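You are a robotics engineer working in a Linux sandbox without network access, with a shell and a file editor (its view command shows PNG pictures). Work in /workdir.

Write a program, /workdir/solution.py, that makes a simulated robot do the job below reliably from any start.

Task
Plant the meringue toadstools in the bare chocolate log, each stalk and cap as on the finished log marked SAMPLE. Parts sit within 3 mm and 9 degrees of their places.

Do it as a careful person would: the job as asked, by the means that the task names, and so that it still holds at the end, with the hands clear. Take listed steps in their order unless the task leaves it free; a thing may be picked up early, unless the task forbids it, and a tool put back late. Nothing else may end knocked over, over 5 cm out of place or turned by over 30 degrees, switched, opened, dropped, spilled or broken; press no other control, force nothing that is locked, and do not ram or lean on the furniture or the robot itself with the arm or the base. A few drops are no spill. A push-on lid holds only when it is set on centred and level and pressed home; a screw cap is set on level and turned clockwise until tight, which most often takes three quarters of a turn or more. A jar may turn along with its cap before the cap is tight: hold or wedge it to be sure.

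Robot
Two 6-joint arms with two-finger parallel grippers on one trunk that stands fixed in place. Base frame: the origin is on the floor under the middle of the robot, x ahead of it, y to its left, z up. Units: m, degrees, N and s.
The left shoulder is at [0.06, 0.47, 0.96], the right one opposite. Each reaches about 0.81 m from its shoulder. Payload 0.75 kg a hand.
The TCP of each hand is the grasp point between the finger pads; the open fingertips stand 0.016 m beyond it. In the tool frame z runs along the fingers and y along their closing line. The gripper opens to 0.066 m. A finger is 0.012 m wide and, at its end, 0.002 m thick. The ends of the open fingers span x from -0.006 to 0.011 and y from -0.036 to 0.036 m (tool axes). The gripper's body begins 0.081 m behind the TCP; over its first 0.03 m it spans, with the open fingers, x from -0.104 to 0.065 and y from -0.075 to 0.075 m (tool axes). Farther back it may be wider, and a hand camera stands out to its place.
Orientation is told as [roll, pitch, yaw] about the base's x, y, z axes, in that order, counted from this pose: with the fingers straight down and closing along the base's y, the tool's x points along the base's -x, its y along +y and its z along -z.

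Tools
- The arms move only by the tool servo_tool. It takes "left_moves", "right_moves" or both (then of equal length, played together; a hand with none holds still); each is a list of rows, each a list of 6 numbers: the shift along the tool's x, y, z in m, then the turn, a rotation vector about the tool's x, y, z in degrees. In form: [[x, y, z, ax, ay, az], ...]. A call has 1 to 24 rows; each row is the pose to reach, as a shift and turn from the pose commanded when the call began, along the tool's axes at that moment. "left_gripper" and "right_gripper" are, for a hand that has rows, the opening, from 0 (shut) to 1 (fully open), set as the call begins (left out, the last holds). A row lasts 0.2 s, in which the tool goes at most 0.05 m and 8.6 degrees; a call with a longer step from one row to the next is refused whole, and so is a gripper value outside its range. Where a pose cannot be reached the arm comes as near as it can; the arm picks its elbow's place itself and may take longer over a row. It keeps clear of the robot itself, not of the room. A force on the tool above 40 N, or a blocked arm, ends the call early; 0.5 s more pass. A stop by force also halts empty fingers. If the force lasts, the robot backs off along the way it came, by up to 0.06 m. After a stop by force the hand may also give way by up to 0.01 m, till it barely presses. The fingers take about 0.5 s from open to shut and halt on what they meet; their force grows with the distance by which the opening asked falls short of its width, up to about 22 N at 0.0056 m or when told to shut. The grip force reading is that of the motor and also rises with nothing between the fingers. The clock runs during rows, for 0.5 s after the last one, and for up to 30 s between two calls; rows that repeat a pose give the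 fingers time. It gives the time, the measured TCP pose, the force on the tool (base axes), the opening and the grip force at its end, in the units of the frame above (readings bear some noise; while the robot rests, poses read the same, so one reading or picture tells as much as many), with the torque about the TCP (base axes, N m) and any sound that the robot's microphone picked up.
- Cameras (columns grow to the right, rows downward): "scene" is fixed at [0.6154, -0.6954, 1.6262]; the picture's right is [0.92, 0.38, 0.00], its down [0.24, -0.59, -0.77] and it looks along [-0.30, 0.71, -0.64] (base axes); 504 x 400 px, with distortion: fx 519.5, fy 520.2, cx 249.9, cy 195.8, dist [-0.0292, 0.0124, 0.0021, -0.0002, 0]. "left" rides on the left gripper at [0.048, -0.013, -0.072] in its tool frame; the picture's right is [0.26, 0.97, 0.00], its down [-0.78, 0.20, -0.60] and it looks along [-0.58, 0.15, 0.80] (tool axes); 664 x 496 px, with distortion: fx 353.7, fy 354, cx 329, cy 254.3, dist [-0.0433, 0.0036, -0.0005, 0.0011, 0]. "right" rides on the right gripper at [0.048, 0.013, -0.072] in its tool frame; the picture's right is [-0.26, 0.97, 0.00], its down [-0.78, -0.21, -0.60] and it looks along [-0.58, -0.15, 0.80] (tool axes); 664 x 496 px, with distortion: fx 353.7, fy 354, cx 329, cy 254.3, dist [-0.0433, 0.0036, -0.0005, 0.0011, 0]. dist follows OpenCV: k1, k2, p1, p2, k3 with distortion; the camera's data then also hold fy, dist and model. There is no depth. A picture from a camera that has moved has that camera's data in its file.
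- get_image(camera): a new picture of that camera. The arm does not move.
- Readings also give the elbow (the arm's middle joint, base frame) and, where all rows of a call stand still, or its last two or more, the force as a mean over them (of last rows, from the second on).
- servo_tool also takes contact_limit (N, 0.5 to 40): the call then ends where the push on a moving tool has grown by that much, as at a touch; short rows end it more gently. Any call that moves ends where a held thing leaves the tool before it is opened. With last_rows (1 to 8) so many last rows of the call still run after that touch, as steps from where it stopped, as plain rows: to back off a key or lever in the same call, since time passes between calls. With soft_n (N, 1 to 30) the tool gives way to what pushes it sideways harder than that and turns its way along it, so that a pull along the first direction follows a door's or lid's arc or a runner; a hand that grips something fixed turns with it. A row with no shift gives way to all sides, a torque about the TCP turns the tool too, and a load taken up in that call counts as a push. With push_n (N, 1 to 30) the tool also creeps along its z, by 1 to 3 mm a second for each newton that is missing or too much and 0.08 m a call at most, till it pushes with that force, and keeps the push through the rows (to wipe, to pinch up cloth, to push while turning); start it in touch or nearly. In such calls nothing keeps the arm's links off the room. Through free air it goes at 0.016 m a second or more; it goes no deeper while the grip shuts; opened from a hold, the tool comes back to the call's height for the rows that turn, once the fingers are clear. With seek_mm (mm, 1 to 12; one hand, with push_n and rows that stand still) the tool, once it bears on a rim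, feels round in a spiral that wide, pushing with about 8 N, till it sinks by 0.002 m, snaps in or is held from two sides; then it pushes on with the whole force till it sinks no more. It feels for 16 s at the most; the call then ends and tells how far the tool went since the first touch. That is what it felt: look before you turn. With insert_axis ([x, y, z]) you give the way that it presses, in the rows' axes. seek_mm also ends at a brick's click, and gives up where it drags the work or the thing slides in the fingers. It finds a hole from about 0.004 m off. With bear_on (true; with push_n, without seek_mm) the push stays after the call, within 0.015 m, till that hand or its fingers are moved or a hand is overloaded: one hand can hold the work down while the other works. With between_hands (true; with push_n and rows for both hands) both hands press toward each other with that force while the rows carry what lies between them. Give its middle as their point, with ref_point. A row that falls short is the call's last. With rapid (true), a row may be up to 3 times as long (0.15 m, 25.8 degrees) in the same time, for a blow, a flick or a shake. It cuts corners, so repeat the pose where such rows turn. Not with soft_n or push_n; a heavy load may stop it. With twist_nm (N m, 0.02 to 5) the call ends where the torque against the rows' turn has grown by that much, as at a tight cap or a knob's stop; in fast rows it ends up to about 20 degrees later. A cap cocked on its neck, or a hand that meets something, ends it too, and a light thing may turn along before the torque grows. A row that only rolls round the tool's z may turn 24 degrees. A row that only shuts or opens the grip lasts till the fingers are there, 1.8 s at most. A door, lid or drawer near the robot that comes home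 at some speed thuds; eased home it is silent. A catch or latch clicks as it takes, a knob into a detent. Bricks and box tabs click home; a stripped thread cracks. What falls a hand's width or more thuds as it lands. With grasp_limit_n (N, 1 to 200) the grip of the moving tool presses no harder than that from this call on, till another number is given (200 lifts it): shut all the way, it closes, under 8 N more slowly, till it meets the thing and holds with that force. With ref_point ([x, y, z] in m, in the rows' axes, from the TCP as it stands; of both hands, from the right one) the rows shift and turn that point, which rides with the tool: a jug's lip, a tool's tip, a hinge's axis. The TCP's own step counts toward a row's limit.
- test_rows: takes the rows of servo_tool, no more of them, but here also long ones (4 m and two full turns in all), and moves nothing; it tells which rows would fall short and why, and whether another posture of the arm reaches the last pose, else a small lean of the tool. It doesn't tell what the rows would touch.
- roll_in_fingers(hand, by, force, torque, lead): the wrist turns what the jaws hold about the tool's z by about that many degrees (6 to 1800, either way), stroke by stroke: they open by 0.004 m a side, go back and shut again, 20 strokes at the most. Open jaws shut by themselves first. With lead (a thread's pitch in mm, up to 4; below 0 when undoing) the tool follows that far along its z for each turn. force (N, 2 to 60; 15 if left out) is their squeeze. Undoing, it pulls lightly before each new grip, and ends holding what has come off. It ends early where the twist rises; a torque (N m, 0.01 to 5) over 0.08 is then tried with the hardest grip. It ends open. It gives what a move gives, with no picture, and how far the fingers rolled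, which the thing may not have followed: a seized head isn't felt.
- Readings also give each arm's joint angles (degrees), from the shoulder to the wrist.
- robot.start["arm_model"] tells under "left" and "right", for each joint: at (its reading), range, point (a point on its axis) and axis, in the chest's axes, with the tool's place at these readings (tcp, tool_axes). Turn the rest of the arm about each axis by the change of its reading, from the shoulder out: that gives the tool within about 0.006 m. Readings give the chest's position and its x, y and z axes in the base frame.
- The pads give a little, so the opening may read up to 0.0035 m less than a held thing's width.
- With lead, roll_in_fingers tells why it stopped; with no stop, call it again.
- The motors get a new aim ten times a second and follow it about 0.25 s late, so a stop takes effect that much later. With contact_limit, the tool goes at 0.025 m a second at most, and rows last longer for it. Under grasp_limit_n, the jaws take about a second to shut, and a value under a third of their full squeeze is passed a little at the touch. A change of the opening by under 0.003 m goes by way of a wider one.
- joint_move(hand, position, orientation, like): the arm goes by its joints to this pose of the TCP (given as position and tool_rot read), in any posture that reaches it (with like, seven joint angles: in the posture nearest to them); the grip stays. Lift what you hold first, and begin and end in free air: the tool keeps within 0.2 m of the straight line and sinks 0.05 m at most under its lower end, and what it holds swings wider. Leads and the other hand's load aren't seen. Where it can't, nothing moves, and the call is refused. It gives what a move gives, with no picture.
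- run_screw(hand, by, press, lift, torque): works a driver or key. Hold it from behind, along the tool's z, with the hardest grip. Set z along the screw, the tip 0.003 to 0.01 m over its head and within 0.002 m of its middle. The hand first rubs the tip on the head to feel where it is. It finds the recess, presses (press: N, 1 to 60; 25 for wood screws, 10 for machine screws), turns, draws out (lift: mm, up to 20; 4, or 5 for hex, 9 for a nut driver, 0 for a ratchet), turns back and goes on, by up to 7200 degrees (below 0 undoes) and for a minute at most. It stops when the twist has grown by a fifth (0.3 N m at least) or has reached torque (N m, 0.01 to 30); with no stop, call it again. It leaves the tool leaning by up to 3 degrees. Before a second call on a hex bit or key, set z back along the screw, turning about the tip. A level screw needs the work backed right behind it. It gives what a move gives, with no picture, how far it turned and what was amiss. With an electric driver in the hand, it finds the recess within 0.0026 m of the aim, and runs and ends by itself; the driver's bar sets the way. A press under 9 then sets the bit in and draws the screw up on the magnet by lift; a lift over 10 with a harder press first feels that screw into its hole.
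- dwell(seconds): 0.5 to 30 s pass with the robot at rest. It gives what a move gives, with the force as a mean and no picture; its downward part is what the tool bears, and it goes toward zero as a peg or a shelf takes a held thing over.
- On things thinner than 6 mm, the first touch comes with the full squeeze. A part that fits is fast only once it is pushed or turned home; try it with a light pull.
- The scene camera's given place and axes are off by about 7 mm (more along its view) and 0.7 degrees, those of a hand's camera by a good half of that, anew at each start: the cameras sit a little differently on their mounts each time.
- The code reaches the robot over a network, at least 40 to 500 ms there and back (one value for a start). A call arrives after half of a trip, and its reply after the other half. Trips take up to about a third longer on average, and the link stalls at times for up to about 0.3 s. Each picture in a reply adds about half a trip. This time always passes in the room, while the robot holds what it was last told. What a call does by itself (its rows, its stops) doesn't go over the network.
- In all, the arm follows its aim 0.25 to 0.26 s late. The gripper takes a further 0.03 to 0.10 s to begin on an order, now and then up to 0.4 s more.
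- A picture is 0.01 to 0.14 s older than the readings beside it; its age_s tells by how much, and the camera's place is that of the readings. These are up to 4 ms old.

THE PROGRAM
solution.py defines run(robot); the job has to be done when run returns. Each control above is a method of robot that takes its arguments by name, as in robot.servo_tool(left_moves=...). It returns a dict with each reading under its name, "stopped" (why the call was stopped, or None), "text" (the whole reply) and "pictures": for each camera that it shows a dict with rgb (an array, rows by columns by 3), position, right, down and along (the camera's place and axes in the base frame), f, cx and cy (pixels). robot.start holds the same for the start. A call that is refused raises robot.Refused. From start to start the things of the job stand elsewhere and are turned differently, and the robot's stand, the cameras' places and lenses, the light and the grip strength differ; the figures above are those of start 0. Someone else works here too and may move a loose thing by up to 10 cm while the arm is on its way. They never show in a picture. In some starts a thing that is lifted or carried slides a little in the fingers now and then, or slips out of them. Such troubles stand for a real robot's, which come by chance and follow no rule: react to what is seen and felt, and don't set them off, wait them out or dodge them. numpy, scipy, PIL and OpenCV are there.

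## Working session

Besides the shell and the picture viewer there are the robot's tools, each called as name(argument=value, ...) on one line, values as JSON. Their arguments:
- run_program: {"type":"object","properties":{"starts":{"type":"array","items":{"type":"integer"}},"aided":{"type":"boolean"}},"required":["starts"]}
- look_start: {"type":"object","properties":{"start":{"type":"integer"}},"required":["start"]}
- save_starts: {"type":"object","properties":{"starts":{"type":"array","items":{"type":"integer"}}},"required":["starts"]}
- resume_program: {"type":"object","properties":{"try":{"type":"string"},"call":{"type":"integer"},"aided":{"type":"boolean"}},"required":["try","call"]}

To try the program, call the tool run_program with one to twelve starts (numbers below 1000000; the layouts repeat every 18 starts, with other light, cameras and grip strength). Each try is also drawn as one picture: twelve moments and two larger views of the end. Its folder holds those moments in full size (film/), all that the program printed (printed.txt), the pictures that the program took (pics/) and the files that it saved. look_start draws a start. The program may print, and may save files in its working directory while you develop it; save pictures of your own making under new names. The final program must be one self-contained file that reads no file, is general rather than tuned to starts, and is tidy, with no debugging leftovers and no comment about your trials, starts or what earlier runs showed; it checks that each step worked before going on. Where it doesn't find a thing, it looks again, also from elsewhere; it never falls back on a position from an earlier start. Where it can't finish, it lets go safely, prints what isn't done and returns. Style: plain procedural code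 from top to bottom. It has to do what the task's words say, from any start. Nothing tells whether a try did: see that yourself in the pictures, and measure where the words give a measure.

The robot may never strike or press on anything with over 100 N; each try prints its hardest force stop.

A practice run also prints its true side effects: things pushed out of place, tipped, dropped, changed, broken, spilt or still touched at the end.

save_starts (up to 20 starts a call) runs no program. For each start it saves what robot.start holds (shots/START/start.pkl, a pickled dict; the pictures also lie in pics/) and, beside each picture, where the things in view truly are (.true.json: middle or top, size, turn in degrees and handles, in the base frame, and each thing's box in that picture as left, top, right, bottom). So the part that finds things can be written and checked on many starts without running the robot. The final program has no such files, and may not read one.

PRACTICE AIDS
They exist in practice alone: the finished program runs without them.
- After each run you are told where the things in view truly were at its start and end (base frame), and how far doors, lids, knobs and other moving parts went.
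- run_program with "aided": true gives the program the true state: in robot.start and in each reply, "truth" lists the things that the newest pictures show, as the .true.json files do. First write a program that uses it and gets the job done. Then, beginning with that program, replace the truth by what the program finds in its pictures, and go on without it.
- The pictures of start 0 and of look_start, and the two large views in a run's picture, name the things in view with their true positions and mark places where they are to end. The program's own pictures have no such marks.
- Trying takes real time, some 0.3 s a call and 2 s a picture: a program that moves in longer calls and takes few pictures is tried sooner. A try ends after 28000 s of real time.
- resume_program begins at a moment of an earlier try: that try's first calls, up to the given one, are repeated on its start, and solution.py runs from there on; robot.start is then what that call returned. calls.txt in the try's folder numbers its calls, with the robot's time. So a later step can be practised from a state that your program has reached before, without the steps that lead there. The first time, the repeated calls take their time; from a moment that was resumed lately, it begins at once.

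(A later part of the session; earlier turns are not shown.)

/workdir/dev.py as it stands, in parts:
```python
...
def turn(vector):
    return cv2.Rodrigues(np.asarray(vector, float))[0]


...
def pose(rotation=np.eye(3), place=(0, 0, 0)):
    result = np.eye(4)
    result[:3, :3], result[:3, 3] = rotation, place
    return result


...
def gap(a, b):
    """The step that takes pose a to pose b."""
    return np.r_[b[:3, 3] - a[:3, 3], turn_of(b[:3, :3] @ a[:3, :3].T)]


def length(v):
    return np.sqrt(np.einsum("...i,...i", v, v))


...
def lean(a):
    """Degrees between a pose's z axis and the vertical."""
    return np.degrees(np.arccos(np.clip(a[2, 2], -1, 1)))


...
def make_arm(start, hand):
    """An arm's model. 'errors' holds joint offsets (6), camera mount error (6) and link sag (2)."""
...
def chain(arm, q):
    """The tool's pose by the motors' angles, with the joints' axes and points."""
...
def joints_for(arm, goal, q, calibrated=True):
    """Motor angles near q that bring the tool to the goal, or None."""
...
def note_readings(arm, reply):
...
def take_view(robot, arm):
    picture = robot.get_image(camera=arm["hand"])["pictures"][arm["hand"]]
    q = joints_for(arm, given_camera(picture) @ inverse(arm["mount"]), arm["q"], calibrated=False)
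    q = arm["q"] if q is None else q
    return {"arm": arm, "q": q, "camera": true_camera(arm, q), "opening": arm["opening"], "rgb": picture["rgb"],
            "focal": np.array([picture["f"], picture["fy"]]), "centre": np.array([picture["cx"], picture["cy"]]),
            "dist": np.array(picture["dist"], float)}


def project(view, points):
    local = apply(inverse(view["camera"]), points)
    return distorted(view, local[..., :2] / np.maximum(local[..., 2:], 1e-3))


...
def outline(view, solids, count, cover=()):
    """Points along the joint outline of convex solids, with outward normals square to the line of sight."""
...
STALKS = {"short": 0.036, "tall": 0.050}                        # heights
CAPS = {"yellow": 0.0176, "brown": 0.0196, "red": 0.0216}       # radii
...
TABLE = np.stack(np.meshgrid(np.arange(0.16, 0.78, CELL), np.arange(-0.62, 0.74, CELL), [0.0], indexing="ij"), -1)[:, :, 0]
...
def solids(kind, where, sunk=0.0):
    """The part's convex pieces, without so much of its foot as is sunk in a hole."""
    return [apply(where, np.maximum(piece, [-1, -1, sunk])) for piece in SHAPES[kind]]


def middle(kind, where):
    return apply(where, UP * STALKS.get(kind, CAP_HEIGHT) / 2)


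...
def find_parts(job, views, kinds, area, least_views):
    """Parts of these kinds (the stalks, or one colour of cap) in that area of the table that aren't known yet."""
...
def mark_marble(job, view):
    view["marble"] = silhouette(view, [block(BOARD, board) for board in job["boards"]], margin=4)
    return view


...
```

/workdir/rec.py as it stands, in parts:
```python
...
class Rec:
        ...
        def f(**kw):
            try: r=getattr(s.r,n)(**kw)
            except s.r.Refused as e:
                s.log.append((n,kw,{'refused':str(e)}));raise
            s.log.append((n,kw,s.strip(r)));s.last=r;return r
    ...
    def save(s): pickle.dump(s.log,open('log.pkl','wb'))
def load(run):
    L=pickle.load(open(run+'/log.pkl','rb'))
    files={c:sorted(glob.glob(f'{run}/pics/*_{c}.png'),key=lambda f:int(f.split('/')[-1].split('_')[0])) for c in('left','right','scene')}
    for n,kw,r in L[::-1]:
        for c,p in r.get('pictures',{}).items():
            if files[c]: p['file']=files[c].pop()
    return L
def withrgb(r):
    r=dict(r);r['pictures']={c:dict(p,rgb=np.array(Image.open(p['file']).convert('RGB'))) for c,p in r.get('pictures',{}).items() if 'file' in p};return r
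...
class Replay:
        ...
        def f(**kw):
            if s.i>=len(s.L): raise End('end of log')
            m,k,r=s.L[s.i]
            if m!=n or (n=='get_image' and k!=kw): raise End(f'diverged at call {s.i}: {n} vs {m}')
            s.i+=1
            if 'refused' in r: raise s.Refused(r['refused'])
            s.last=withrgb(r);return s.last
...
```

View /workdir/v/a.png

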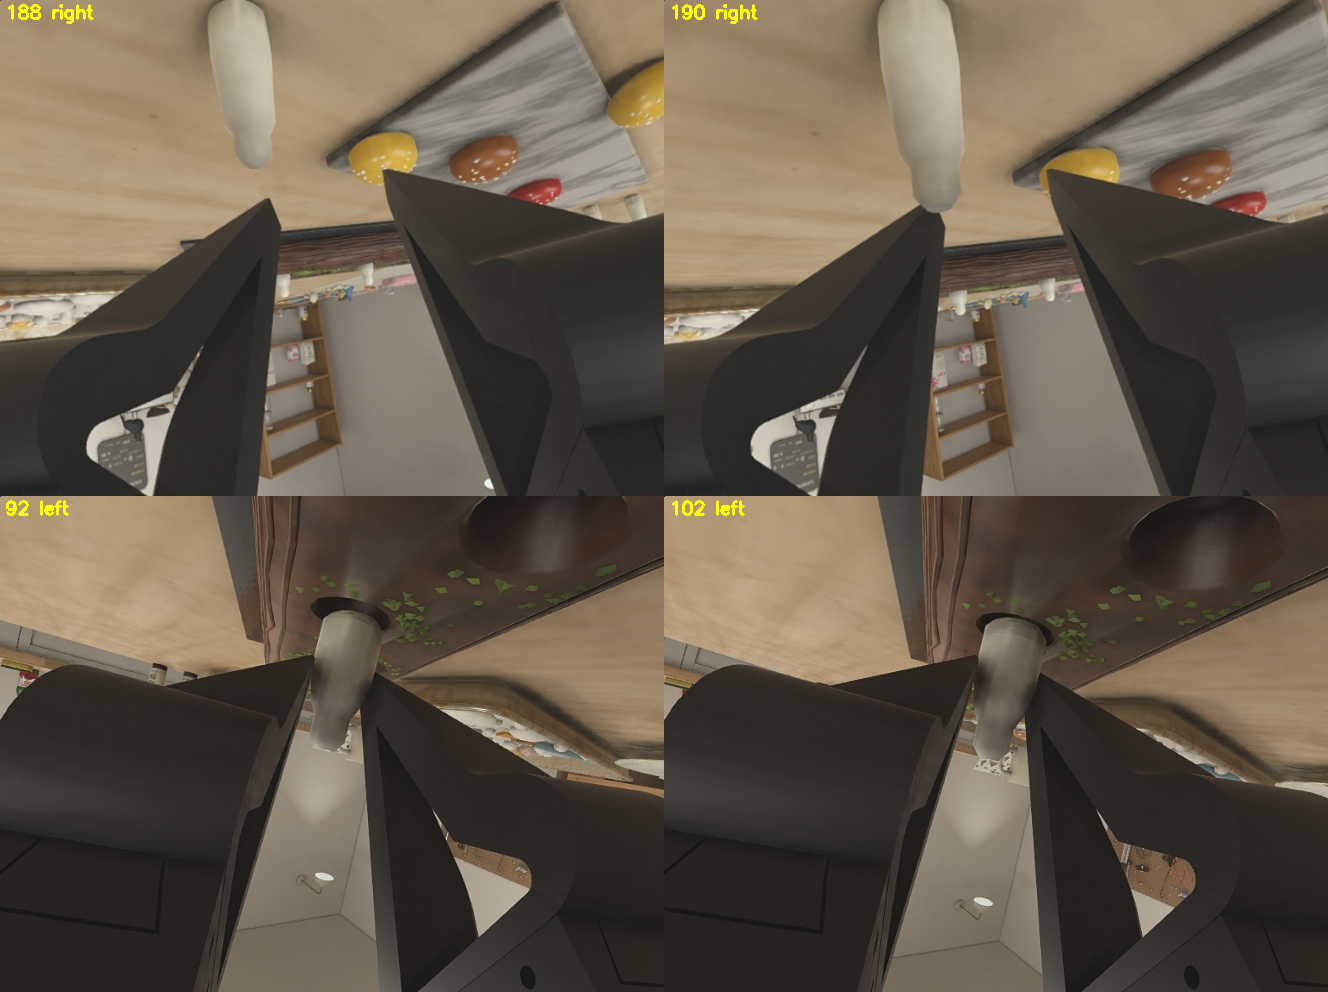

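```bash
cd /workdir; cat > an22.py <<'EOF'
"""compose the commanded pose from the rows; compare with readings"""
import rec,sys
from dev import *
np.set_printoptions(precision=1,suppress=True,linewidth=200)
def trace(run,hand):
    L=rec.load(run); arm=make_arm(L[0][2],hand); C=chain(arm,arm['aim'])[0]; aim=arm['aim'].copy(); out=[]
    for i,(n,k,r) in enumerate(L):
        if n=='servo_tool' and hand+'_moves' in k and 'refused' not in r:
            qs=[]
            for row in k[hand+'_moves']:
                P=C@pose(turn(np.radians(row[3:])),row[:3]); a=joints_for(arm,P,aim,False)
                if a is not None: aim=a
                qs.append(aim)
            C=P; note_readings(arm,r); out.append((i,np.degrees(qs),np.degrees(arm['q']),gap(chain(arm,arm['q'])[0],C),r['t']))
    return out
if __name__=='__main__':
    t0=0
    for i,qs,q,g,t in trace(sys.argv[1],sys.argv[2]):
        if int(sys.argv[3])<=i<=int(sys.argv[4]): print(i,len(qs),'%.1fs'%(t-t0),'q',q,'aim-q',qs[-1]-q,'cmd-read',g*np.r_[[1000]*3,[57.3]*3],'minbend %.0f'%qs[:,4].min())
        t0=t
EOF
python3 an22.py runs/014_start4 right 136 193
```

```text
137 17 5.8s q [ 21.6  41.6  57.3  14.2 111.2  23.8] aim-q [ 0.  -0.6  2.8 -0.9  3.6 -0.4] cmd-read [-18.1 -11.4   1.   -2.6   5.1   1.4] minbend 115
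139 6 3.1s q [ 21.7  39.2  62.9  13.1 107.1  22.8] aim-q [ 0.  -2.1  1.4 -0.9  4.5 -0.5] cmd-read [-15.4 -10.3  18.7  -1.7   3.2   1.6] minbend 112
140 4 1.8s q [ 21.6  39.9  62.8  13.2 107.4  22.5] aim-q [ 0.  -0.4  2.2 -1.1  4.2 -0.3] cmd-read [-18.2 -11.8   3.1  -2.8   5.2   1.4] minbend 111
141 4 1.8s q [ 21.7  40.   62.9  13.1 108.7  22.4] aim-q [-0.  -0.5  2.2 -1.   4.1 -0.1] cmd-read [-17.4 -11.7   4.2  -2.8   5.    1.2] minbend 112
142 4 1.8s q [ 21.7  40.2  62.9  13.1 109.1  22.4] aim-q [-0.  -0.6  2.3 -1.1  4.4  0. ] cmd-read [-18.2 -12.3   5.2  -3.    5.2   1.1] minbend 113
143 4 1.9s q [ 21.7  40.1  63.4  12.8 109.3  22.4] aim-q [-0.  -2.3  1.8 -0.9  4.6  0. ] cmd-read [-16.4 -11.   19.4  -2.1   3.5   1.1] minbend 113
144 4 1.9s q [ 21.7  40.   63.6  13.  109.2  22.4] aim-q [-0.  -2.4  1.7 -0.6  4.7  0.1] cmd-read [-16.2 -10.1  20.6  -1.8   3.5   1. ] minbend 114
145 4 1.8s q [ 21.7  40.   63.3  13.1 109.8  22.4] aim-q [-0.  -2.4  1.3 -0.7  4.3  0.1] cmd-read [-13.8  -9.4  21.1  -1.6   2.7   0.9] minbend 114
146 5 3.2s q [ 21.8  39.8  63.3  13.2 109.5  22.6] aim-q [-0.1 -2.2  1.3 -0.8  4.5 -0.1] cmd-read [-14.4 -10.5  19.7  -1.8   3.1   1.1] minbend 114
147 8 3.3s q [ 21.5  37.9  61.8  13.6 112.9  23.4] aim-q [-0.  -1.6  0.2 -0.7  4.9  0.2] cmd-read [-12.1  -9.1  20.1  -1.8   2.9   1. ] minbend 114
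148 24 6.5s q [ 42.8  25.2  82.3 -48.9  61.9  76.2] aim-q [ 0.1 -2.6  0.8  3.2  2.4 -5.4] cmd-read [-13.7  -5.5  11.6  -1.4   3.2   1.4] minbend 64
149 9 2.9s q [ 47.9  22.5  88.6 -65.5  49.5  89. ] aim-q [-0.  -2.9  0.7  6.1  0.9 -7.7] cmd-read [-12.3  -5.4   9.1  -1.4   3.6   1.4] minbend 50
151 13 5.3s q [ 43.8  29.   79.1 -65.   45.8  85. ] aim-q [ 0.2 -1.   2.3  5.3  0.4 -6.2] cmd-read [-14.5  -4.1 -16.7  -2.6   4.9   1.5] minbend 46
153 7 4.0s q [ 43.8  29.8  80.1 -63.3  44.1  84.2] aim-q [-0.1 -1.2  2.   6.2  0.7 -7.4] cmd-read [-14.2  -6.4 -14.5  -2.9   5.2   1.4] minbend 45
154 4 2.2s q [ 44.1  30.4  80.1 -65.1  44.7  86.5] aim-q [ 0.2 -1.5  2.6  5.5  0.3 -6.4] cmd-read [-16.   -5.4 -14.   -2.6   4.9   1.5] minbend 45
155 4 2.0s q [ 44.4  30.3  81.  -66.4  44.7  88.3] aim-q [ 0.2 -3.2  2.1  5.9  0.6 -6.9] cmd-read [-15.6  -5.1   6.   -1.4   3.6   1.4] minbend 45
156 4 1.8s q [ 44.5  30.3  81.3 -67.2  44.5  89.2] aim-q [ 0.2 -3.3  2.4  5.7  0.3 -6.9] cmd-read [-15.8  -5.2   5.9  -1.5   3.5   1.6] minbend 45
157 4 1.8s q [ 44.7  30.3  82.  -67.9  44.3  89.8] aim-q [ 0.1 -3.3  2.   6.2  0.3 -7.2] cmd-read [-14.9  -5.1   7.9  -1.2   3.5   1.5] minbend 45
158 4 2.1s q [ 44.7  30.1  82.3 -67.9  43.9  89.7] aim-q [-0.1 -3.3  2.   5.8  0.3 -6.9] cmd-read [-13.1  -7.1   8.8  -1.1   3.2   1.2] minbend 44
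159 4 1.9s q [ 44.6  30.   82.3 -68.   43.8  89.6] aim-q [-0.2 -3.3  1.9  6.3  0.1 -7.3] cmd-read [-12.8  -6.8   8.5  -0.9   3.5   1.3] minbend 44
160 4 1.9s q [ 44.4  30.   82.3 -67.1  43.4  88.7] aim-q [-0.1 -3.4  1.9  5.8  0.3 -6.8] cmd-read [-13.   -6.5   9.6  -1.    3.1   1.3] minbend 44
161 4 1.9s q [ 44.4  29.7  82.4 -66.5  43.1  88.1] aim-q [-0.1 -3.3  1.8  6.2  0.4 -7.3] cmd-read [-13.5  -6.2   8.4  -1.2   3.4   1.4] minbend 43
162 7 2.5s q [ 43.6  30.2  80.2 -59.4  42.1  80.4] aim-q [-0.1 -1.3  2.   5.5  0.7 -6.4] cmd-read [-13.4  -6.3 -10.7  -2.3   4.4   1.3] minbend 43
163 9 3.0s q [ 43.7  30.6  81.2 -63.8  41.7  84.7] aim-q [ 0.1 -1.1  2.9  6.9  0.9 -6.9] cmd-read [-19.   -8.3 -21.9  -2.7   6.1   0.8] minbend 43
165 8 4.2s q [ 43.8  28.9  80.6 -60.8  44.3  80.6] aim-q [ 0.  -3.1  0.6  6.5  1.4 -7.6] cmd-read [-12.7  -3.9  14.5  -0.7   3.1   1.3] minbend 44
166 12 3.4s q [ 42.9  18.9  89.1 -43.4  36.9  59.1] aim-q [-0.4 -2.5  0.1  7.6  3.3 -8.8] cmd-read [-12.6  -7.9   9.1  -1.5   3.5   1.4] minbend 40
168 14 4.8s q [ 40.6  26.2  83.9 -54.8  33.9  68.7] aim-q [ 0.2 -1.   1.7  7.9  1.7 -8.9] cmd-read [-16.7  -4.2 -15.3  -2.9   5.1   1.7] minbend 36
170 6 3.9s q [ 40.2  26.9  81.3 -41.   36.4  55.2] aim-q [-0.2 -0.6  0.4  6.6  3.  -7.5] cmd-read [-12.3  -5.6  -9.7  -2.4   4.6   1.3] minbend 37
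171 4 1.8s q [ 40.   27.3  80.7 -41.4  36.7  55.5] aim-q [-0.2 -0.7  0.9  5.8  2.7 -6.5] cmd-read [-12.5  -6.7 -10.6  -2.3   4.4   1. ] minbend 39
172 4 1.8s q [ 40.1  27.7  80.6 -40.9  37.1  56.3] aim-q [ 0.  -1.   2.   6.5  2.7 -7.2] cmd-read [-18.8  -6.6 -15.5  -2.7   5.4   1.6] minbend 40
173 4 2.0s q [ 40.3  27.5  81.  -41.7  37.3  55.1] aim-q [-0.1 -2.7  1.6  5.9  2.7 -7.3] cmd-read [-15.8  -8.    5.3  -1.9   3.5   1.5] minbend 40
174 4 1.9s q [ 40.3  27.4  81.1 -42.5  36.6  56.3] aim-q [-0.4 -2.7  0.4  6.6  2.2 -7.2] cmd-read [-10.5  -5.6  13.7  -0.4   2.6   1.3] minbend 39
175 4 1.9s q [ 40.2  27.2  81.  -42.7  36.6  57.2] aim-q [-0.3 -2.6  0.6  6.7  3.  -7.5] cmd-read [-12.4  -7.3   9.7  -1.1   3.3   1. ] minbend 40
176 4 1.8s q [ 40.1  27.2  81.4 -41.8  36.8  56.3] aim-q [-0.3 -0.7  1.5  6.3  2.8 -7.3] cmd-read [-15.   -8.6 -14.8  -2.9   5.1   1.2] minbend 40
177 4 1.8s q [ 40.   27.2  80.9 -42.2  36.3  56. ] aim-q [-0.2 -0.7  0.9  6.   2.2 -7. ] cmd-read [-11.9  -4.8  -9.5  -2.1   4.1   1.4] minbend 38
178 4 1.9s q [ 40.   27.5  81.  -41.1  37.   55.6] aim-q [ 0.  -0.9  1.9  5.8  2.4 -6.5] cmd-read [-16.9  -6.2 -14.1  -2.6   4.8   1.4] minbend 39
179 6 2.4s q [ 40.2  27.8  81.5 -44.8  35.7  59.2] aim-q [ 0.  -0.8  2.1  6.9  2.2 -7.6] cmd-read [-18.2  -6.4 -18.6  -2.7   5.5   1.6] minbend 38
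180 8 2.7s q [ 40.   28.4  82.5 -45.1  34.7  60.2] aim-q [-0.2 -0.8  2.   6.6  2.4 -7.5] cmd-read [-16.4  -9.  -16.5  -2.9   5.2   1.2] minbend 37
182 5 4.7s q [ 40.   28.4  82.6 -44.9  34.5  60.1] aim-q [-0.2 -0.8  1.9  6.3  2.6 -7.5] cmd-read [-16.1  -9.2 -15.9  -3.1   5.1   1.2] minbend 37
183 14 3.8s q [ 41.8  22.4  85.7 -42.2  37.8  57.4] aim-q [-0.2 -2.8  0.9  6.9  3.  -7.7] cmd-read [-15.6  -7.    8.3  -1.2   3.5   1.4] minbend 38
185 24 7.3s q [ 18.1 -21.2 136.7  38.1  36.8 -60.2] aim-q [-1.9 -2.3 -3.7 -6.4 10.3  5.9] cmd-read [-11.7 -11.5  17.8  -2.2   4.2   1.3] minbend 41
186 7 2.5s q [ 17.2 -22.4 138.6  42.1  36.9 -65.6] aim-q [-2.  -1.2 -3.7 -7.5 10.1  6.9] cmd-read [-11.2 -12.   11.   -2.7   5.3   1.3] minbend 47
187 5 2.2s q [ 16.8 -22.4 139.   43.1  37.1 -67. ] aim-q [-1.7 -1.2 -4.  -8.5 10.   8.3] cmd-read [-10.2 -11.6  12.3  -2.9   5.4   1. ] minbend 47
189 13 5.5s q [ 18.6 -16.2 138.3  47.3  31.1 -70.8] aim-q [ -1.6  -2.3  -2.3 -10.2   8.8   9.8] cmd-read [-13.7 -12.5   8.3  -2.7   5.2   0.9] minbend 40
191 8 3.4s q [ 17.8 -15.  138.9  52.   28.7 -75.6] aim-q [ -1.6  -2.4  -2.7 -12.6   8.9  12.1] cmd-read [-13.3 -11.6   9.7  -2.8   5.3   1.1] minbend 36
192 5 2.1s q [ 16.7 -14.9 142.4  69.2  27.6 -95.8] aim-q [ -1.8  -4.6  -2.2 -18.3   7.   18.4] cmd-read [-14.2 -13.3  15.   -2.6   4.3   0.6] minbend 34
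193 5 2.0s q [  15.9  -16.2  145.8   91.8   27.7 -119. ] aim-q [ -2.4  -5.1  -2.6 -24.7   4.   24.6] cmd-read [-12.  -13.6  14.6  -2.9   4.4   0.8] minbend 32
```

```bash
cd /workdir; python3 an22.py runs/014_start4 right 100 137 | cut -c1-170; python3 - <<'EOF'
import sys; sys.path.insert(0,'/workdir')
from an22 import *
import glob
for d in sorted(glob.glob('/workdir/runs/01[34]_*')):
  for h in HANDS:
    T=trace(d,h); r=np.array([np.degrees(length(g[3:])) for i,qs,q,g,t in T]); ii=np.array([x[0] for x in T])
    print(d[-8:],h,'rot miss by fifths',np.array([np.median(x) for x in np.array_split(r,8)]),'max %.1f at %d'%(r.max(),ii[r.argmax()]),'max bend %.0f'%max(x[1][:,4].max() for x in T),'min bend %.0f'%min(x[1][:,4].min() for x in T),'min elbow %.0f'%min(x[1][:,2].min() for x in T))
EOF
```

```text
108 24 223.0s q [49.4 35.9 49.3 -3.4 81.9 53.7] aim-q [ 0.2  0.5 -0.4  0.  -0.4  0.3] cmd-read [ 0.3  3.6 -2.2  0.3 -0.2 -0. ] minbend 82
109 6 2.2s q [50.6 37.3 48.2 -3.3 81.6 54.9] aim-q [ 0.2  0.3 -0.1 -0.1 -0.7  0.4] cmd-read [ 0.3  3.4 -1.7  0.4 -0.4 -0.1] minbend 81
110 5 2.3s q [50.7 37.3 48.1 -3.5 81.5 55. ] aim-q [ 0.1  0.3 -0.1  0.1 -0.6  0.3] cmd-read [ 0.4  2.8 -1.9  0.4 -0.2 -0.1] minbend 81
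112 13 4.9s q [50.7 40.2 53.2 -1.9 74.2 55.2] aim-q [-0.   0.5  0.6 -0.1 -0.5 -0.1] cmd-read [-0.  -0.9 -7.7 -0.5  0.2  0.1] minbend 74
114 5 3.0s q [50.4 41.1 54.4 -1.5 72.7 55.1] aim-q [-0.3  0.4  0.5  0.2 -0.4 -0.5] cmd-read [ 0.8 -2.  -7.  -0.3  0.4  0.2] minbend 72
115 4 1.8s q [50.2 41.3 54.7 -1.4 72.4 54.3] aim-q [-0.1  0.4  0.4 -0.2 -0.3  0.3] cmd-read [ 0.4 -1.8 -6.7 -0.5  0.2 -0.3] minbend 72
116 5 3.2s q [50.2 41.5 54.6 -1.6 72.5 54.3] aim-q [-0.   0.2  0.5 -0.  -0.4  0.2] cmd-read [-0.1 -1.  -4.9 -0.2  0.2 -0.3] minbend 72
117 9 3.6s q [50.1 41.1 50.7 -1.1 76.9 54.7] aim-q [-0.1 -2.1 -0.1 -0.   0.1  0. ] cmd-read [ 1.1 -0.4 21.7  1.6 -1.4 -0.1] minbend 73
118 21 5.3s q [29.4  9.3 92.3 -3.5 72.7 29.8] aim-q [ 0.1 -1.4  0.2 -0.7  0.   0.1] cmd-read [-0.7 -2.   9.5  0.  -1.4  0.2] minbend 73
120 13 5.0s q [29.6 12.5 98.4 -3.1 65.5 30.4] aim-q [-0.   0.6  0.5 -0.4 -0.4  0.1] cmd-read [-0.9 -2.  -6.8 -0.6  0.5  0. ] minbend 65
122 5 2.8s q [29.4 13.1 99.6 -3.1 63.8 30.4] aim-q [ 0.1  0.5  0.6 -0.7 -0.6  0.7] cmd-read [-0.6 -1.9 -6.6 -0.7  0.1 -0.3] minbend 63
123 4 1.9s q [29.5 13.1 99.8 -3.1 63.5 30.9] aim-q [ 0.2  0.6  0.4 -0.3 -0.4  0.2] cmd-read [-1.2 -0.1 -6.1 -0.5  0.4  0.1] minbend 63
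124 4 1.8s q [29.5 13.2 99.9 -3.1 63.4 30.7] aim-q [ 0.1  0.5  0.3 -0.3 -0.4  0.1] cmd-read [-0.4  0.  -5.2 -0.4  0.2  0.2] minbend 63
125 4 1.8s q [29.5 13.3 99.7 -3.  63.4 30.7] aim-q [ 0.1 -1.6 -0.1 -0.4 -0.4  0.1] cmd-read [ 2.5  1.1 12.3  0.7 -2.   0.2] minbend 63
126 4 1.8s q [29.5 12.9 99.9 -3.  63.6 30.4] aim-q [ 0.1 -1.3  0.3 -0.8  0.   0.4] cmd-read [-0.1 -1.8  8.3 -0.1 -1.2  0. ] minbend 64
127 4 2.3s q [ 29.6  13.4 100.   -3.4  62.9  30.8] aim-q [ 0.1  0.2  0.3 -0.5 -0.1  0.2] cmd-read [-0.7 -1.5 -3.  -0.6  0.2  0.1] minbend 63
128 4 2.4s q [29.6 13.  99.9 -3.3 63.2 30.7] aim-q [ 0.1 -1.5 -0.1 -0.3  0.2  0.3] cmd-read [ 0.7  0.2 11.5  0.5 -1.4 -0.1] minbend 63
129 5 2.1s q [ 29.6  13.2 100.1  -3.2  62.6  30.6] aim-q [ 0.   0.5  0.5 -0.3 -0.1  0.4] cmd-read [-1.9 -1.8 -5.9 -0.6  0.6 -0.3] minbend 62
130 4 1.8s q [ 29.6  13.3 100.3  -3.3  62.5  31. ] aim-q [-0.   0.5  0.4 -0.2 -0.1  0.1] cmd-read [-1.7 -1.8 -5.6 -0.5  0.6 -0. ] minbend 62
131 5 2.2s q [ 29.6  13.3 100.5  -3.3  62.5  31. ] aim-q [-0.   0.5  0.2 -0.2 -0.1  0.1] cmd-read [-0.7 -1.2 -4.5 -0.4  0.4 -0. ] minbend 62
132 16 4.4s q [29.1 10.5 90.8 -2.9 75.4 29.8] aim-q [-0.   0.6 -0.5 -0.3  0.1 -0.2] cmd-read [ 2.5  0.1 -1.4 -0.4 -0.   0.2] minbend 63
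134 21 5.3s q [ 18.6  46.8  38.2  15.5 125.4  25.3] aim-q [ 0.   0.7  0.1 -0.7  5.2 -0. ] cmd-read [-12.7  -9.2   3.4  -2.6   5.2   1.3] minbend 76
135 5 2.6s q [ 18.6  46.9  38.2  15.5 125.4  25.3] aim-q [ 0.   0.7  0.  -0.6  5.2  0. ] cmd-read [-12.5  -9.    3.9  -2.5   5.1   1.3] minbend 131
137 17 5.8s q [ 21.6  41.6  57.3  14.2 111.2  23.8] aim-q [ 0.  -0.6  2.8 -0.9  3.6 -0.4] cmd-read [-18.1 -11.4   1.   -2.6   5.1   1.4] minbend 115
3_start1 left rot miss by fifths [0.8 0.8 0.9 0.6 0.8 1.  1.  0.8] max 2.5 at 288 max bend 120 min bend 35 min elbow 27
3_start1 right rot miss by fifths [1.1 0.8 0.8 1.2 0.9 0.7 0.6 1.3] max 2.4 at 342 max bend 120 min bend 34 min elbow 35
4_start0 left rot miss by fifths [0.8 0.6 0.6 0.7 0.7 0.6 0.5 1.1] max 2.9 at 83 max bend 121 min bend 31 min elbow 37
4_start0 right rot miss by fifths [1.  0.7 0.5 0.6 1.  0.7 0.9 0.9] max 3.1 at 356 max bend 119 min bend 35 min elbow 36
_start10 left rot miss by fifths [1.  1.1 1.1 1.2 1.1 1.1 1.1 1.2] max 2.0 at 257 max bend 120 min bend 34 min elbow 36
_start10 right rot miss by fifths [0.9 0.8 0.8 0.8 0.7 1.  1.  0.9] max 2.7 at 278 max bend 120 min bend 31 min elbow 21
4_start2 left rot miss by fifths [0.5 0.7 0.6 0.8 0.8 0.6 0.5 0.6] max 2.8 at 228 max bend 121 min bend 32 min elbow 33
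4_start2 right rot miss by fifths [0.8 1.1 1.  0.7 1.5 0.9 0.8 1. ] max 3.1 at 547 max bend 121 min bend 36 min elbow 35
4_start4 left rot miss by fifths [1.  0.7 0.9 1.  1.6 1.6 1.6 1.1] max 2.4 at 93 max bend 122 min bend 27 min elbow 37
4_start4 right rot miss by fifths [ 1.1  0.6  1.1  4.1  4.1  5.2  5.9 11.1] max 70.4 at 227 max bend 131 min bend 24 min elbow 37
4_start5 left rot miss by fifths [0.9 0.9 0.9 0.7 0.9 1.  0.8 1. ] max 2.7 at 315 max bend 118 min bend 34 min elbow 42
4_start5 right rot miss by fifths [1.2 1.4 0.9 0.9 0.9 1.3 0.9 1.3] max 2.4 at 63 max bend 121 min bend 35 min elbow 46
4_start8 left rot miss by fifths [1.  0.6 0.7 0.7 0.7 0.6 0.8 0.7] max 3.1 at 63 max bend 121 min bend 35 min elbow 36
4_start8 right rot miss by fifths [1.2 1.1 1.  1.1 1.2 1.1 1.1 1. ] max 2.1 at 105 max bend 122 min bend 36 min elbow 22
```

```bash
cd /workdir; (python3 an20.py runs/014_start4 > v/an20_4.txt 2>&1 &) ; for s in 2 8; do echo ==$s; grep -B3 "have been moved" runs/014_start$s/debug.txt | grep -v "^--\|pick things\|bring:" | grep -v "stock\|   part\|planted" | cut -c1-140 | head -48; done
```

```text
==2
[67 t=161] PLAN short at [435.2  53.1 922.6] lean 0 -> hole 1 by left cost 0.5 ease 0 tilt 35 open 32 (0s)
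[70 t=167]   refit[pick] short [ 0.2 -1.  -0.4] lean 0.1 score 1.59
[70 t=167]   intruded True (1.2s)
[114 t=264] PLAN short at [435.5  52.9 922.9] lean 0 -> hole 1 by left cost 2.3 ease 0 tilt 35 open 32 (0s)
[118 t=303]   refit[pick] short [-0.1 -0.5 -0.6] lean 0.1 score 1.55
[118 t=303]   intruded True (0.6s)
[162 t=399] PLAN short at [435.   53.4 923.6] lean 0 -> hole 1 by right cost 2.9 ease 0 tilt 50 open 32 (0s)
[166 t=439]   refit[pick] short [ 0.6 -0.4 -0.9] lean 0.0 score 1.51
[166 t=439]   intruded True (1.5s)
[240 t=618] PLAN tall at [635.  120.1 921.2] lean 0 -> hole 4 by left cost 2.3 ease 0 tilt 40 open 32 (1s)
[243 t=625]   refit[pick] tall [-0.4 -0.1 -1.2] lean 0.1 score 1.58
[243 t=625]   intruded True (0.6s)
[312 t=808] PLAN tall at [635.4 119.8 921.4] lean 0 -> hole 2 by left cost 4.5 ease 0 tilt 40 open 32 (1s)
[318 t=826]   refit[pick] tall [-0.9  0.4 -1.3] lean 0.1 score 1.62
[318 t=826]   intruded True (0.6s)
[362 t=921] PLAN tall at [637.  119.7 919.2] lean 0 -> hole 4 by left cost 3.2 ease 0 tilt 40 open 32 (0s)
[366 t=955]   refit[pick] tall [-1.3 -0.6 -0.4] lean 0.1 score 1.59
[366 t=955]   intruded True (0.6s)
[410 t=1050] PLAN tall at [634.4 120.2 922. ] lean 0 -> hole 2 by left cost 5.0 ease 0 tilt 35 open 32 (0s)
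[414 t=1089]   refit[pick] tall [-0.2  0.3 -1.1] lean 0.1 score 1.65
[414 t=1089]   intruded True (0.6s)
[458 t=1187] PLAN tall at [635.6 119.6 921.1] lean 0 -> hole 2 by left cost 6.3 ease 0 tilt 40 open 32 (1s)
[462 t=1226]   refit[pick] tall [-0.7  0.4 -1.1] lean 0.1 score 1.61
[462 t=1226]   intruded True (0.6s)
[554 t=1454] PLAN tall at [419.5 -60.2 930. ] lean 0 -> hole 2 by left cost 6.0 ease 0 tilt 55 open 32 (0s)
[560 t=1473]   refit[pick] tall [ 0.  -1.7 -0.9] lean 0.2 score 1.61
[560 t=1473]   intruded True (1.2s)
==8
[130 t=317] PLAN tall at [438.7  49.8 923.1] lean 0 -> hole 0 by left cost 0.2 ease 0 tilt 25 open 32 (0s)
[133 t=323]   refit[pick] tall [-0.2  0.3 -0.2] lean 0.1 score 1.62
[133 t=323]   intruded True (0.6s)
[177 t=426] PLAN tall at [438.9  49.6 922.7] lean 0 -> hole 0 by left cost 0.5 ease 0 tilt 30 open 32 (0s)
[181 t=465]   refit[pick] tall [-0.1  0.3 -0.1] lean 0.1 score 1.62
[181 t=465]   intruded True (0.9s)
[225 t=566] PLAN tall at [438.7  50.3 923.3] lean 0 -> hole 0 by left cost 0.5 ease 0 tilt 30 open 32 (0s)
[229 t=605]   refit[pick] tall [ 0.1 -0.3 -0.5] lean 0.1 score 1.63
[229 t=605]   intruded True (0.6s)
[273 t=705] PLAN tall at [438.8  49.7 923. ] lean 0 -> hole 0 by left cost 1.7 ease 0 tilt 35 open 32 (0s)
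[277 t=744]   refit[pick] tall [-0.3  0.3 -0.3] lean 0.1 score 1.66
[277 t=744]   intruded True (0.6s)
[321 t=847] PLAN tall at [438.8  49.7 922.6] lean 0 -> hole 0 by left cost 1.1 ease 0 tilt 30 open 32 (0s)
[325 t=886]   refit[pick] tall [ 0.   0.3 -0.2] lean 0.1 score 1.63
[325 t=886]   intruded True (0.6s)
[369 t=986] PLAN tall at [438.7  50.  923.3] lean 0 -> hole 0 by left cost 2.7 ease 0 tilt 30 open 32 (0s)
[373 t=1025]   refit[pick] tall [-0.   0.2 -0.4] lean 0.1 score 1.62
[373 t=1025]   intruded True (0.6s)
[417 t=1125] PLAN short at [608.1  84.3 938.7] lean 0 -> hole 3 by left cost 0.9 ease 0 tilt 45 open 32 (0s)
[421 t=1164]   refit[pick] short [ 4.5 -1.9 -0.9] lean 0.0 score 0.92
[465 t=1267] PLAN tall at [438.9  49.6 922.6] lean 0 -> hole 0 by left cost 0.9 ease 0 tilt 35 open 32 (0s)
[469 t=1306]   refit[pick] tall [ 0.1  0.3 -0.1] lean 0.1 score 1.67
[469 t=1306]   intruded True (0.6s)
[513 t=1406] PLAN tall at [438.8  50.  923.2] lean 0 -> hole 0 by left cost 1.4 ease 0 tilt 30 open 32 (0s)
[517 t=1445]   refit[pick] tall [-0.2  0.2 -0.4] lean 0.1 score 1.62
[517 t=1445]   intruded True (0.6s)
[565 t=1585]   refit[pick] short [ 1.2 -0.7 -1.3] lean 0.1 score 1.04
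[565 t=1585]   intruded False (0.8s)
[567 t=1590]   refit[pick] short [11.  -3.6  0.5] lean 0.1 score 0.85
[611 t=1693] PLAN tall at [439.   49.6 922.5] lean 0 -> hole 2 by left cost 3.2 ease 0 tilt 45 open 32 (0s)
[615 t=1731]   refit[pick] tall [ 0.3 -0.7 -0.3] lean 0.1 score 1.35
[615 t=1731]   intruded True (0.6s)
[659 t=1831] PLAN tall at [ 447.6 -118.1  922.8] lean 0 -> hole 2 by left cost 3.2 ease 0 tilt 45 open 32 (0s)
[663 t=1871]   refit[pick] tall [-0.3  0.4 -0.5] lean 0.2 score 1.63
[663 t=1871]   intruded True (0.6s)
```

```bash
cd /workdir; cat > hist.py <<'EOF'
"""dev: rebuild jobs and views of an earlier run"""
import rec,glob,pickle,cv2,numpy as np,dev
from dev import *
from PIL import Image
np.set_printoptions(precision=1,suppress=True,linewidth=200)
_L={}
def log(run):
    if run not in _L: _L[run]=rec.load('/workdir/runs/'+run)
    return _L[run]
def jobat(run,call):
    ns=sorted(int(f.split('_')[-1][:-4]) for f in glob.glob(f'/workdir/runs/{run}/job_*.pkl'))
    n=max([x for x in ns if x<=call] or ns[:1]); return pickle.load(open(f'/workdir/runs/{run}/job_{n}.pkl','rb'))
class One:
    def __init__(s,r): s.r=r
    def get_image(s,**k): return s.r
def viewat(run,call,job=None):
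    L=log(run); job=job or jobat(run,call)
    while L[call][0]!='get_image': call-=1
    hand=L[call][1]['camera']; arm=job['arms'][hand]; j=call
    while L[j][0] not in('servo_tool','start','dwell') or 'refused' in L[j][2]: j-=1
    note_readings(arm,L[j][2]); v=dev.take_view(One(rec.withrgb(L[call][2])),arm); v['truth']=L[call][2].get('truth',[]); v['call']=call
    return dev.mark_marble(job,v)
def draw(view,items,scale=1,crop=None):
    """items: (kind,pose,colour)"""
    im=cv2.resize(view['rgb'],None,fx=scale,fy=scale,interpolation=cv2.INTER_CUBIC).copy()
    for kind,where,col in items:
        pts=outline(view,solids(kind,where),70)[0]
        for u,v in (project(view,pts)+.5)*scale-.5:
            if abs(u)<5000 and abs(v)<5000: cv2.circle(im,(int(round(u)),int(round(v))),1,col,-1)
    if crop: im=im[int(crop[1]*scale):int(crop[3]*scale),int(crop[0]*scale):int(crop[2]*scale)].copy()
    cv2.putText(im,str(view.get('call','')),(5,18),0,0.6,(255,255,0),2); return im
def grid(ims,out,n=2):
    h=max(i.shape[0] for i in ims);w=max(i.shape[1] for i in ims)
    ims=[np.pad(i,((0,h-i.shape[0]),(0,w-i.shape[1]),(0,0))) for i in ims]
    while len(ims)%n: ims.append(0*ims[0])
    Image.fromarray(np.vstack([np.hstack(ims[k:k+n]) for k in range(0,len(ims),n)])).save(out)
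EOF
cat > an23.py <<'EOF'
from hist import *
ims=[]
for run,call,place in [('014_start2',69,(435,53,922)),('014_start2',242,(635,120,921)),('014_start2',559,(419,-60,930)),('014_start8',132,(438.7,49.8,923)),('014_start8',662,(447,-118,923)),('014_start2',165,(435,53,922))]:
    job=jobat(run,call); v=viewat(run,call,job); area=length((TABLE-np.array(place)/1000)[...,:2])<0.06
    F=sum((find_parts(job,[v],k,area,1) for k in (list(STALKS),*([c] for c in CAPS))),[])
    print(run,call,[(p['kind'],middle(p['kind'],p['pose'])*1000,round(lean(p['pose'])),round(p['score'],2),round(p['float']*1000,1)) for p in F])
    ims.append(draw(v,[(p['kind'],p['pose'],(0,255,0)) for p in job['parts']]+[(p['kind'],p['pose'],(255,0,255)) for p in F],crop=(0,0,664,340)))
grid(ims,'v/a.png')
EOF
python3 an23.py
```

```text
014_start2 69 [('tall', array([451.7,  37.4, 906.2]), 92, np.float64(1.42), np.float64(-3.9))]
014_start2 242 [('short', array([651.4, 104.3, 913.9]), 0, np.float64(1.39), np.float64(-0.1))]
014_start2 559 [('short', array([423.7, -96.7, 926.2]), 0, np.float64(1.36), np.float64(2.6))]
014_start8 132 [('tall', array([450.7,  41. , 910. ]), 87, np.float64(1.35), np.float64(3.0))]
014_start8 662 [('short', array([ 464.5, -138.5,  917.7]), 0, np.float64(1.37), np.float64(2.7))]
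014_start2 165 [('short', array([455.5,  61.5, 913.6]), 0, np.float64(1.28), np.float64(0.1))]
```

View /workdir/v/a.png

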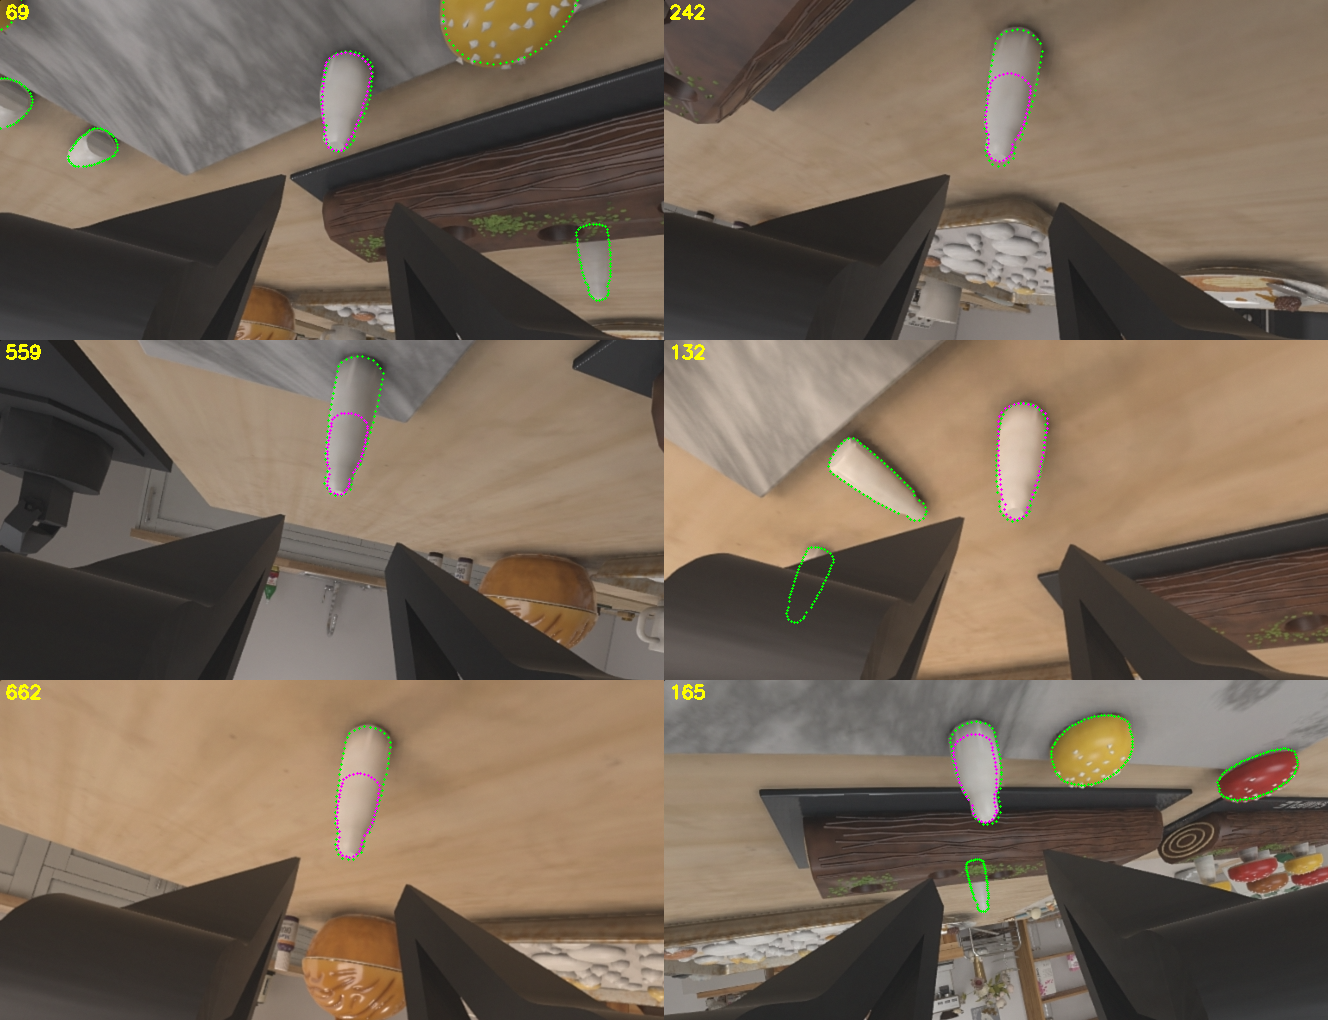

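```bash
cd /workdir; cat v/an20_4.txt | cut -c1-150 | head -40;  grep -v "settle True\|intruded False\|   part\|goal \[" runs/014_start10/debug.txt | awk -F'[][ ]' '$2>=330 && $2<=640' | cut -c1-140 | head -120
```

```text
[344 t=802]   refit[inspect_slot] yellow [-1.1 -0.2 -0.3] lean 0.5 score 1.91
[344 t=802]   refit[inspect_slot] red [ 0.9 -0.5 -0.2] lean 1.9 score 1.88
[344 t=802]   refit[inspect_slot] short [-0.9 -0.4  2. ] lean 1.3 score 0.93
[344 t=802]   refit[inspect_slot] tall [ 0.6  0.5 -0.6] lean 5.9 score 0.80
[344 t=802]   refit[inspect_slot] yellow [ 2.3 -0.4 -0.4] lean 3.5 score 1.87
[344 t=802]   refit[inspect_slot] red [-0.7 -0.3 -0.1] lean 1.5 score 1.86
[344 t=802] stock (29s)
[344 t=802]    planted [np.int64(2), np.int64(2), 0, np.int64(2), np.int64(2)] log [532.7 -75.7 901.4] level 901.2
[344 t=802] no plan (0s)
[386 t=928]   refit[inspect_slot] yellow [-1.6 -0.8  0.7] lean 2.0 score 1.90
[386 t=928]   refit[inspect_slot] red [ 1.3 -0.6 -0.2] lean 1.8 score 1.89
[386 t=928]   refit[inspect_slot] short [ 2.3  2.4 -3.9] lean 4.9 score 0.95
[386 t=928]   refit[inspect_slot] tall [ 0.2  0.3 -2. ] lean 4.7 score 1.09
[386 t=928]   refit[inspect_slot] yellow [-0.1 -0.8 -0.7] lean 2.0 score 1.89
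[386 t=928]   refit[inspect_slot] red [-0.3 -0.5 -0.7] lean 0.5 score 1.84
[386 t=928] stock (25s)
[386 t=928]    planted [np.int64(2), np.int64(2), 0, np.int64(2), np.int64(2)] log [532.7 -75.4 901.4] level 901.0
[386 t=928] PLAN tall at [543.3 -71.7 958.9] lean 17 -> hole 2 by right cost 5.7 ease 0 tilt 25 open 32 (0s)
[390 t=968]   refit[pick] tall [-0.6  1.9 -0.6] lean 22.9 score 1.65
[392 t=972]   refit[pick] tall [ 1.3  0.8 -1.4] lean 26.6 score 1.70
[403 t=992]   pick the fingers didn't close on it open 32.2
[447 t=1095]   refit[inspect_slot] yellow [ 1.  -0.6  0.7] lean 1.9 score 1.90
[447 t=1095]   refit[inspect_slot] red [ 0.7 -0.7  0. ] lean 0.3 score 1.88
[447 t=1095]   refit[inspect_slot] short [ 2.3  2.1 -3.2] lean 2.5 score 1.03
[447 t=1095]   refit[inspect_slot] tall [ 0.3  1.  -2.2] lean 5.9 score 1.20
[447 t=1095]   refit[inspect_slot] yellow [-0.1  0.4 -1.2] lean 8.0 score 1.40
[447 t=1095]   refit[inspect_slot] red [-0.7 -0.5 -0.2] lean 0.4 score 1.81
[447 t=1095] stock (4s)
[447 t=1095]    planted [np.int64(2), np.int64(2), np.int64(1), np.int64(2), np.int64(2)] log [532.7 -75.6 901.5] level 901.1
[447 t=1095] PLAN brown at [ 341.8 -143.4  917. ] lean 0 -> hole 2 by right cost 2.1 ease 0 tilt 30 open 53 (0s)
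[450 t=1112]   refit[pick] brown [ 0.2 -0.4  0.5] lean 0.0 score 1.64
[452 t=1116]   refit[pick] brown [ 0.1  0.3 -0.4] lean 0.1 score 1.69
[456 t=1125]   pick None open 36.9
[458 t=1130]   in_hand [-2.  -0.2 -1.  -0.  -0.3  0. ] open 36.9 (0.1s)
[458 t=1130]   refit[locate_goal] tall [-1.1 -0.2  0.1] lean 0.1 score 1.16
[460 t=1134]   in_hand [-2.  -0.2 -1.  -0.  -0.2  0. ] open 36.9 (0.1s)
[460 t=1134]   refit[locate_goal] tall [-1.1 -0.1  0.1] lean 0.3 score 1.18
[468 t=1146]   in_hand [-1.9 -0.1 -1.1  0.1  0.  -0. ] open 36.9 (0.0s)
[468 t=1146]   lodged None [ 0.5  0.2  0.5 -0.6  0.2  0. ]
[471 t=1151]   refit[confirm] brown [0. 0. 0.] lean 0.0 score 0.00
[471 t=1151]   confirm False
[515 t=1256]   refit[inspect_slot] yellow [-1.4 -0.1  0.3] lean 0.7 score 1.90
[515 t=1256]   refit[inspect_slot] red [ 0.7 -0.4  0.2] lean 1.4 score 1.89
[515 t=1256]   refit[inspect_slot] yellow [-0.6  0.5 -0.3] lean 11.5 score 1.38
[515 t=1256]   refit[inspect_slot] red [-0.9 -0.2  0.1] lean 1.1 score 1.86
[515 t=1256] stock (30s)
[515 t=1256]    planted [np.int64(2), np.int64(2), 0, np.int64(1), np.int64(2)] log [532.8 -75.9 901.1] level 901.0
[515 t=1256] PLAN yellow at [524.2 -30.3 960. ] lean 12 -> hole 3 by right cost 1.0 ease 0 tilt 39 open 49 (0s)
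[519 t=1296]   refit[pick] yellow [ 0.3 -1.  -0.1] lean 18.1 score 1.52
[519 t=1296]   intruded True (0.6s)
[519 t=1296]   pick things have been moved open 48.8
[563 t=1399]   refit[inspect_slot] yellow [-1.5 -0.8  0.6] lean 1.9 score 1.90
[563 t=1399]   refit[inspect_slot] red [ 0.9 -0.7 -0. ] lean 1.1 score 1.88
[563 t=1399]   refit[inspect_slot] yellow [ 0.1 -0.  -0.9] lean 13.9 score 1.61
[563 t=1399]   refit[inspect_slot] red [-0.4 -0.4 -0.7] lean 0.6 score 1.83
[563 t=1399] stock (28s)
[563 t=1399]    planted [np.int64(2), np.int64(2), 0, np.int64(1), np.int64(2)] log [532.7 -75.4 901.5] level 901.0
[563 t=1399] PLAN yellow at [524.7 -30.5 959.7] lean 14 -> hole 3 by right cost 2.9 ease 0 tilt 35 open 49 (0s)
[567 t=1438]   refit[pick] yellow [ 0.4 -1.1 -0.3] lean 21.7 score 1.49
[567 t=1438]   intruded True (1.3s)
[567 t=1438]   pick things have been moved open 48.8
[611 t=1543]   refit[inspect_slot] yellow [ 1.  -0.6  0.6] lean 1.3 score 1.89
[611 t=1543]   refit[inspect_slot] red [ 0.5 -0.8  0.1] lean 0.3 score 1.89
[611 t=1543]   refit[inspect_slot] tall [ 5.6  5.1 -1.9] lean 5.9 score 0.83
[611 t=1543]   refit[inspect_slot] yellow [-0.3  0.4 -1.2] lean 7.9 score 1.42
[611 t=1543]   refit[inspect_slot] red [-0.6 -0.4 -0.3] lean 0.2 score 1.83
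[611 t=1543] stock (26s)
[611 t=1543]    planted [np.int64(2), np.int64(2), 0, np.int64(2), np.int64(2)] log [532.6 -75.6 901.6] level 901.1
[611 t=1543] no plan (2s)
```

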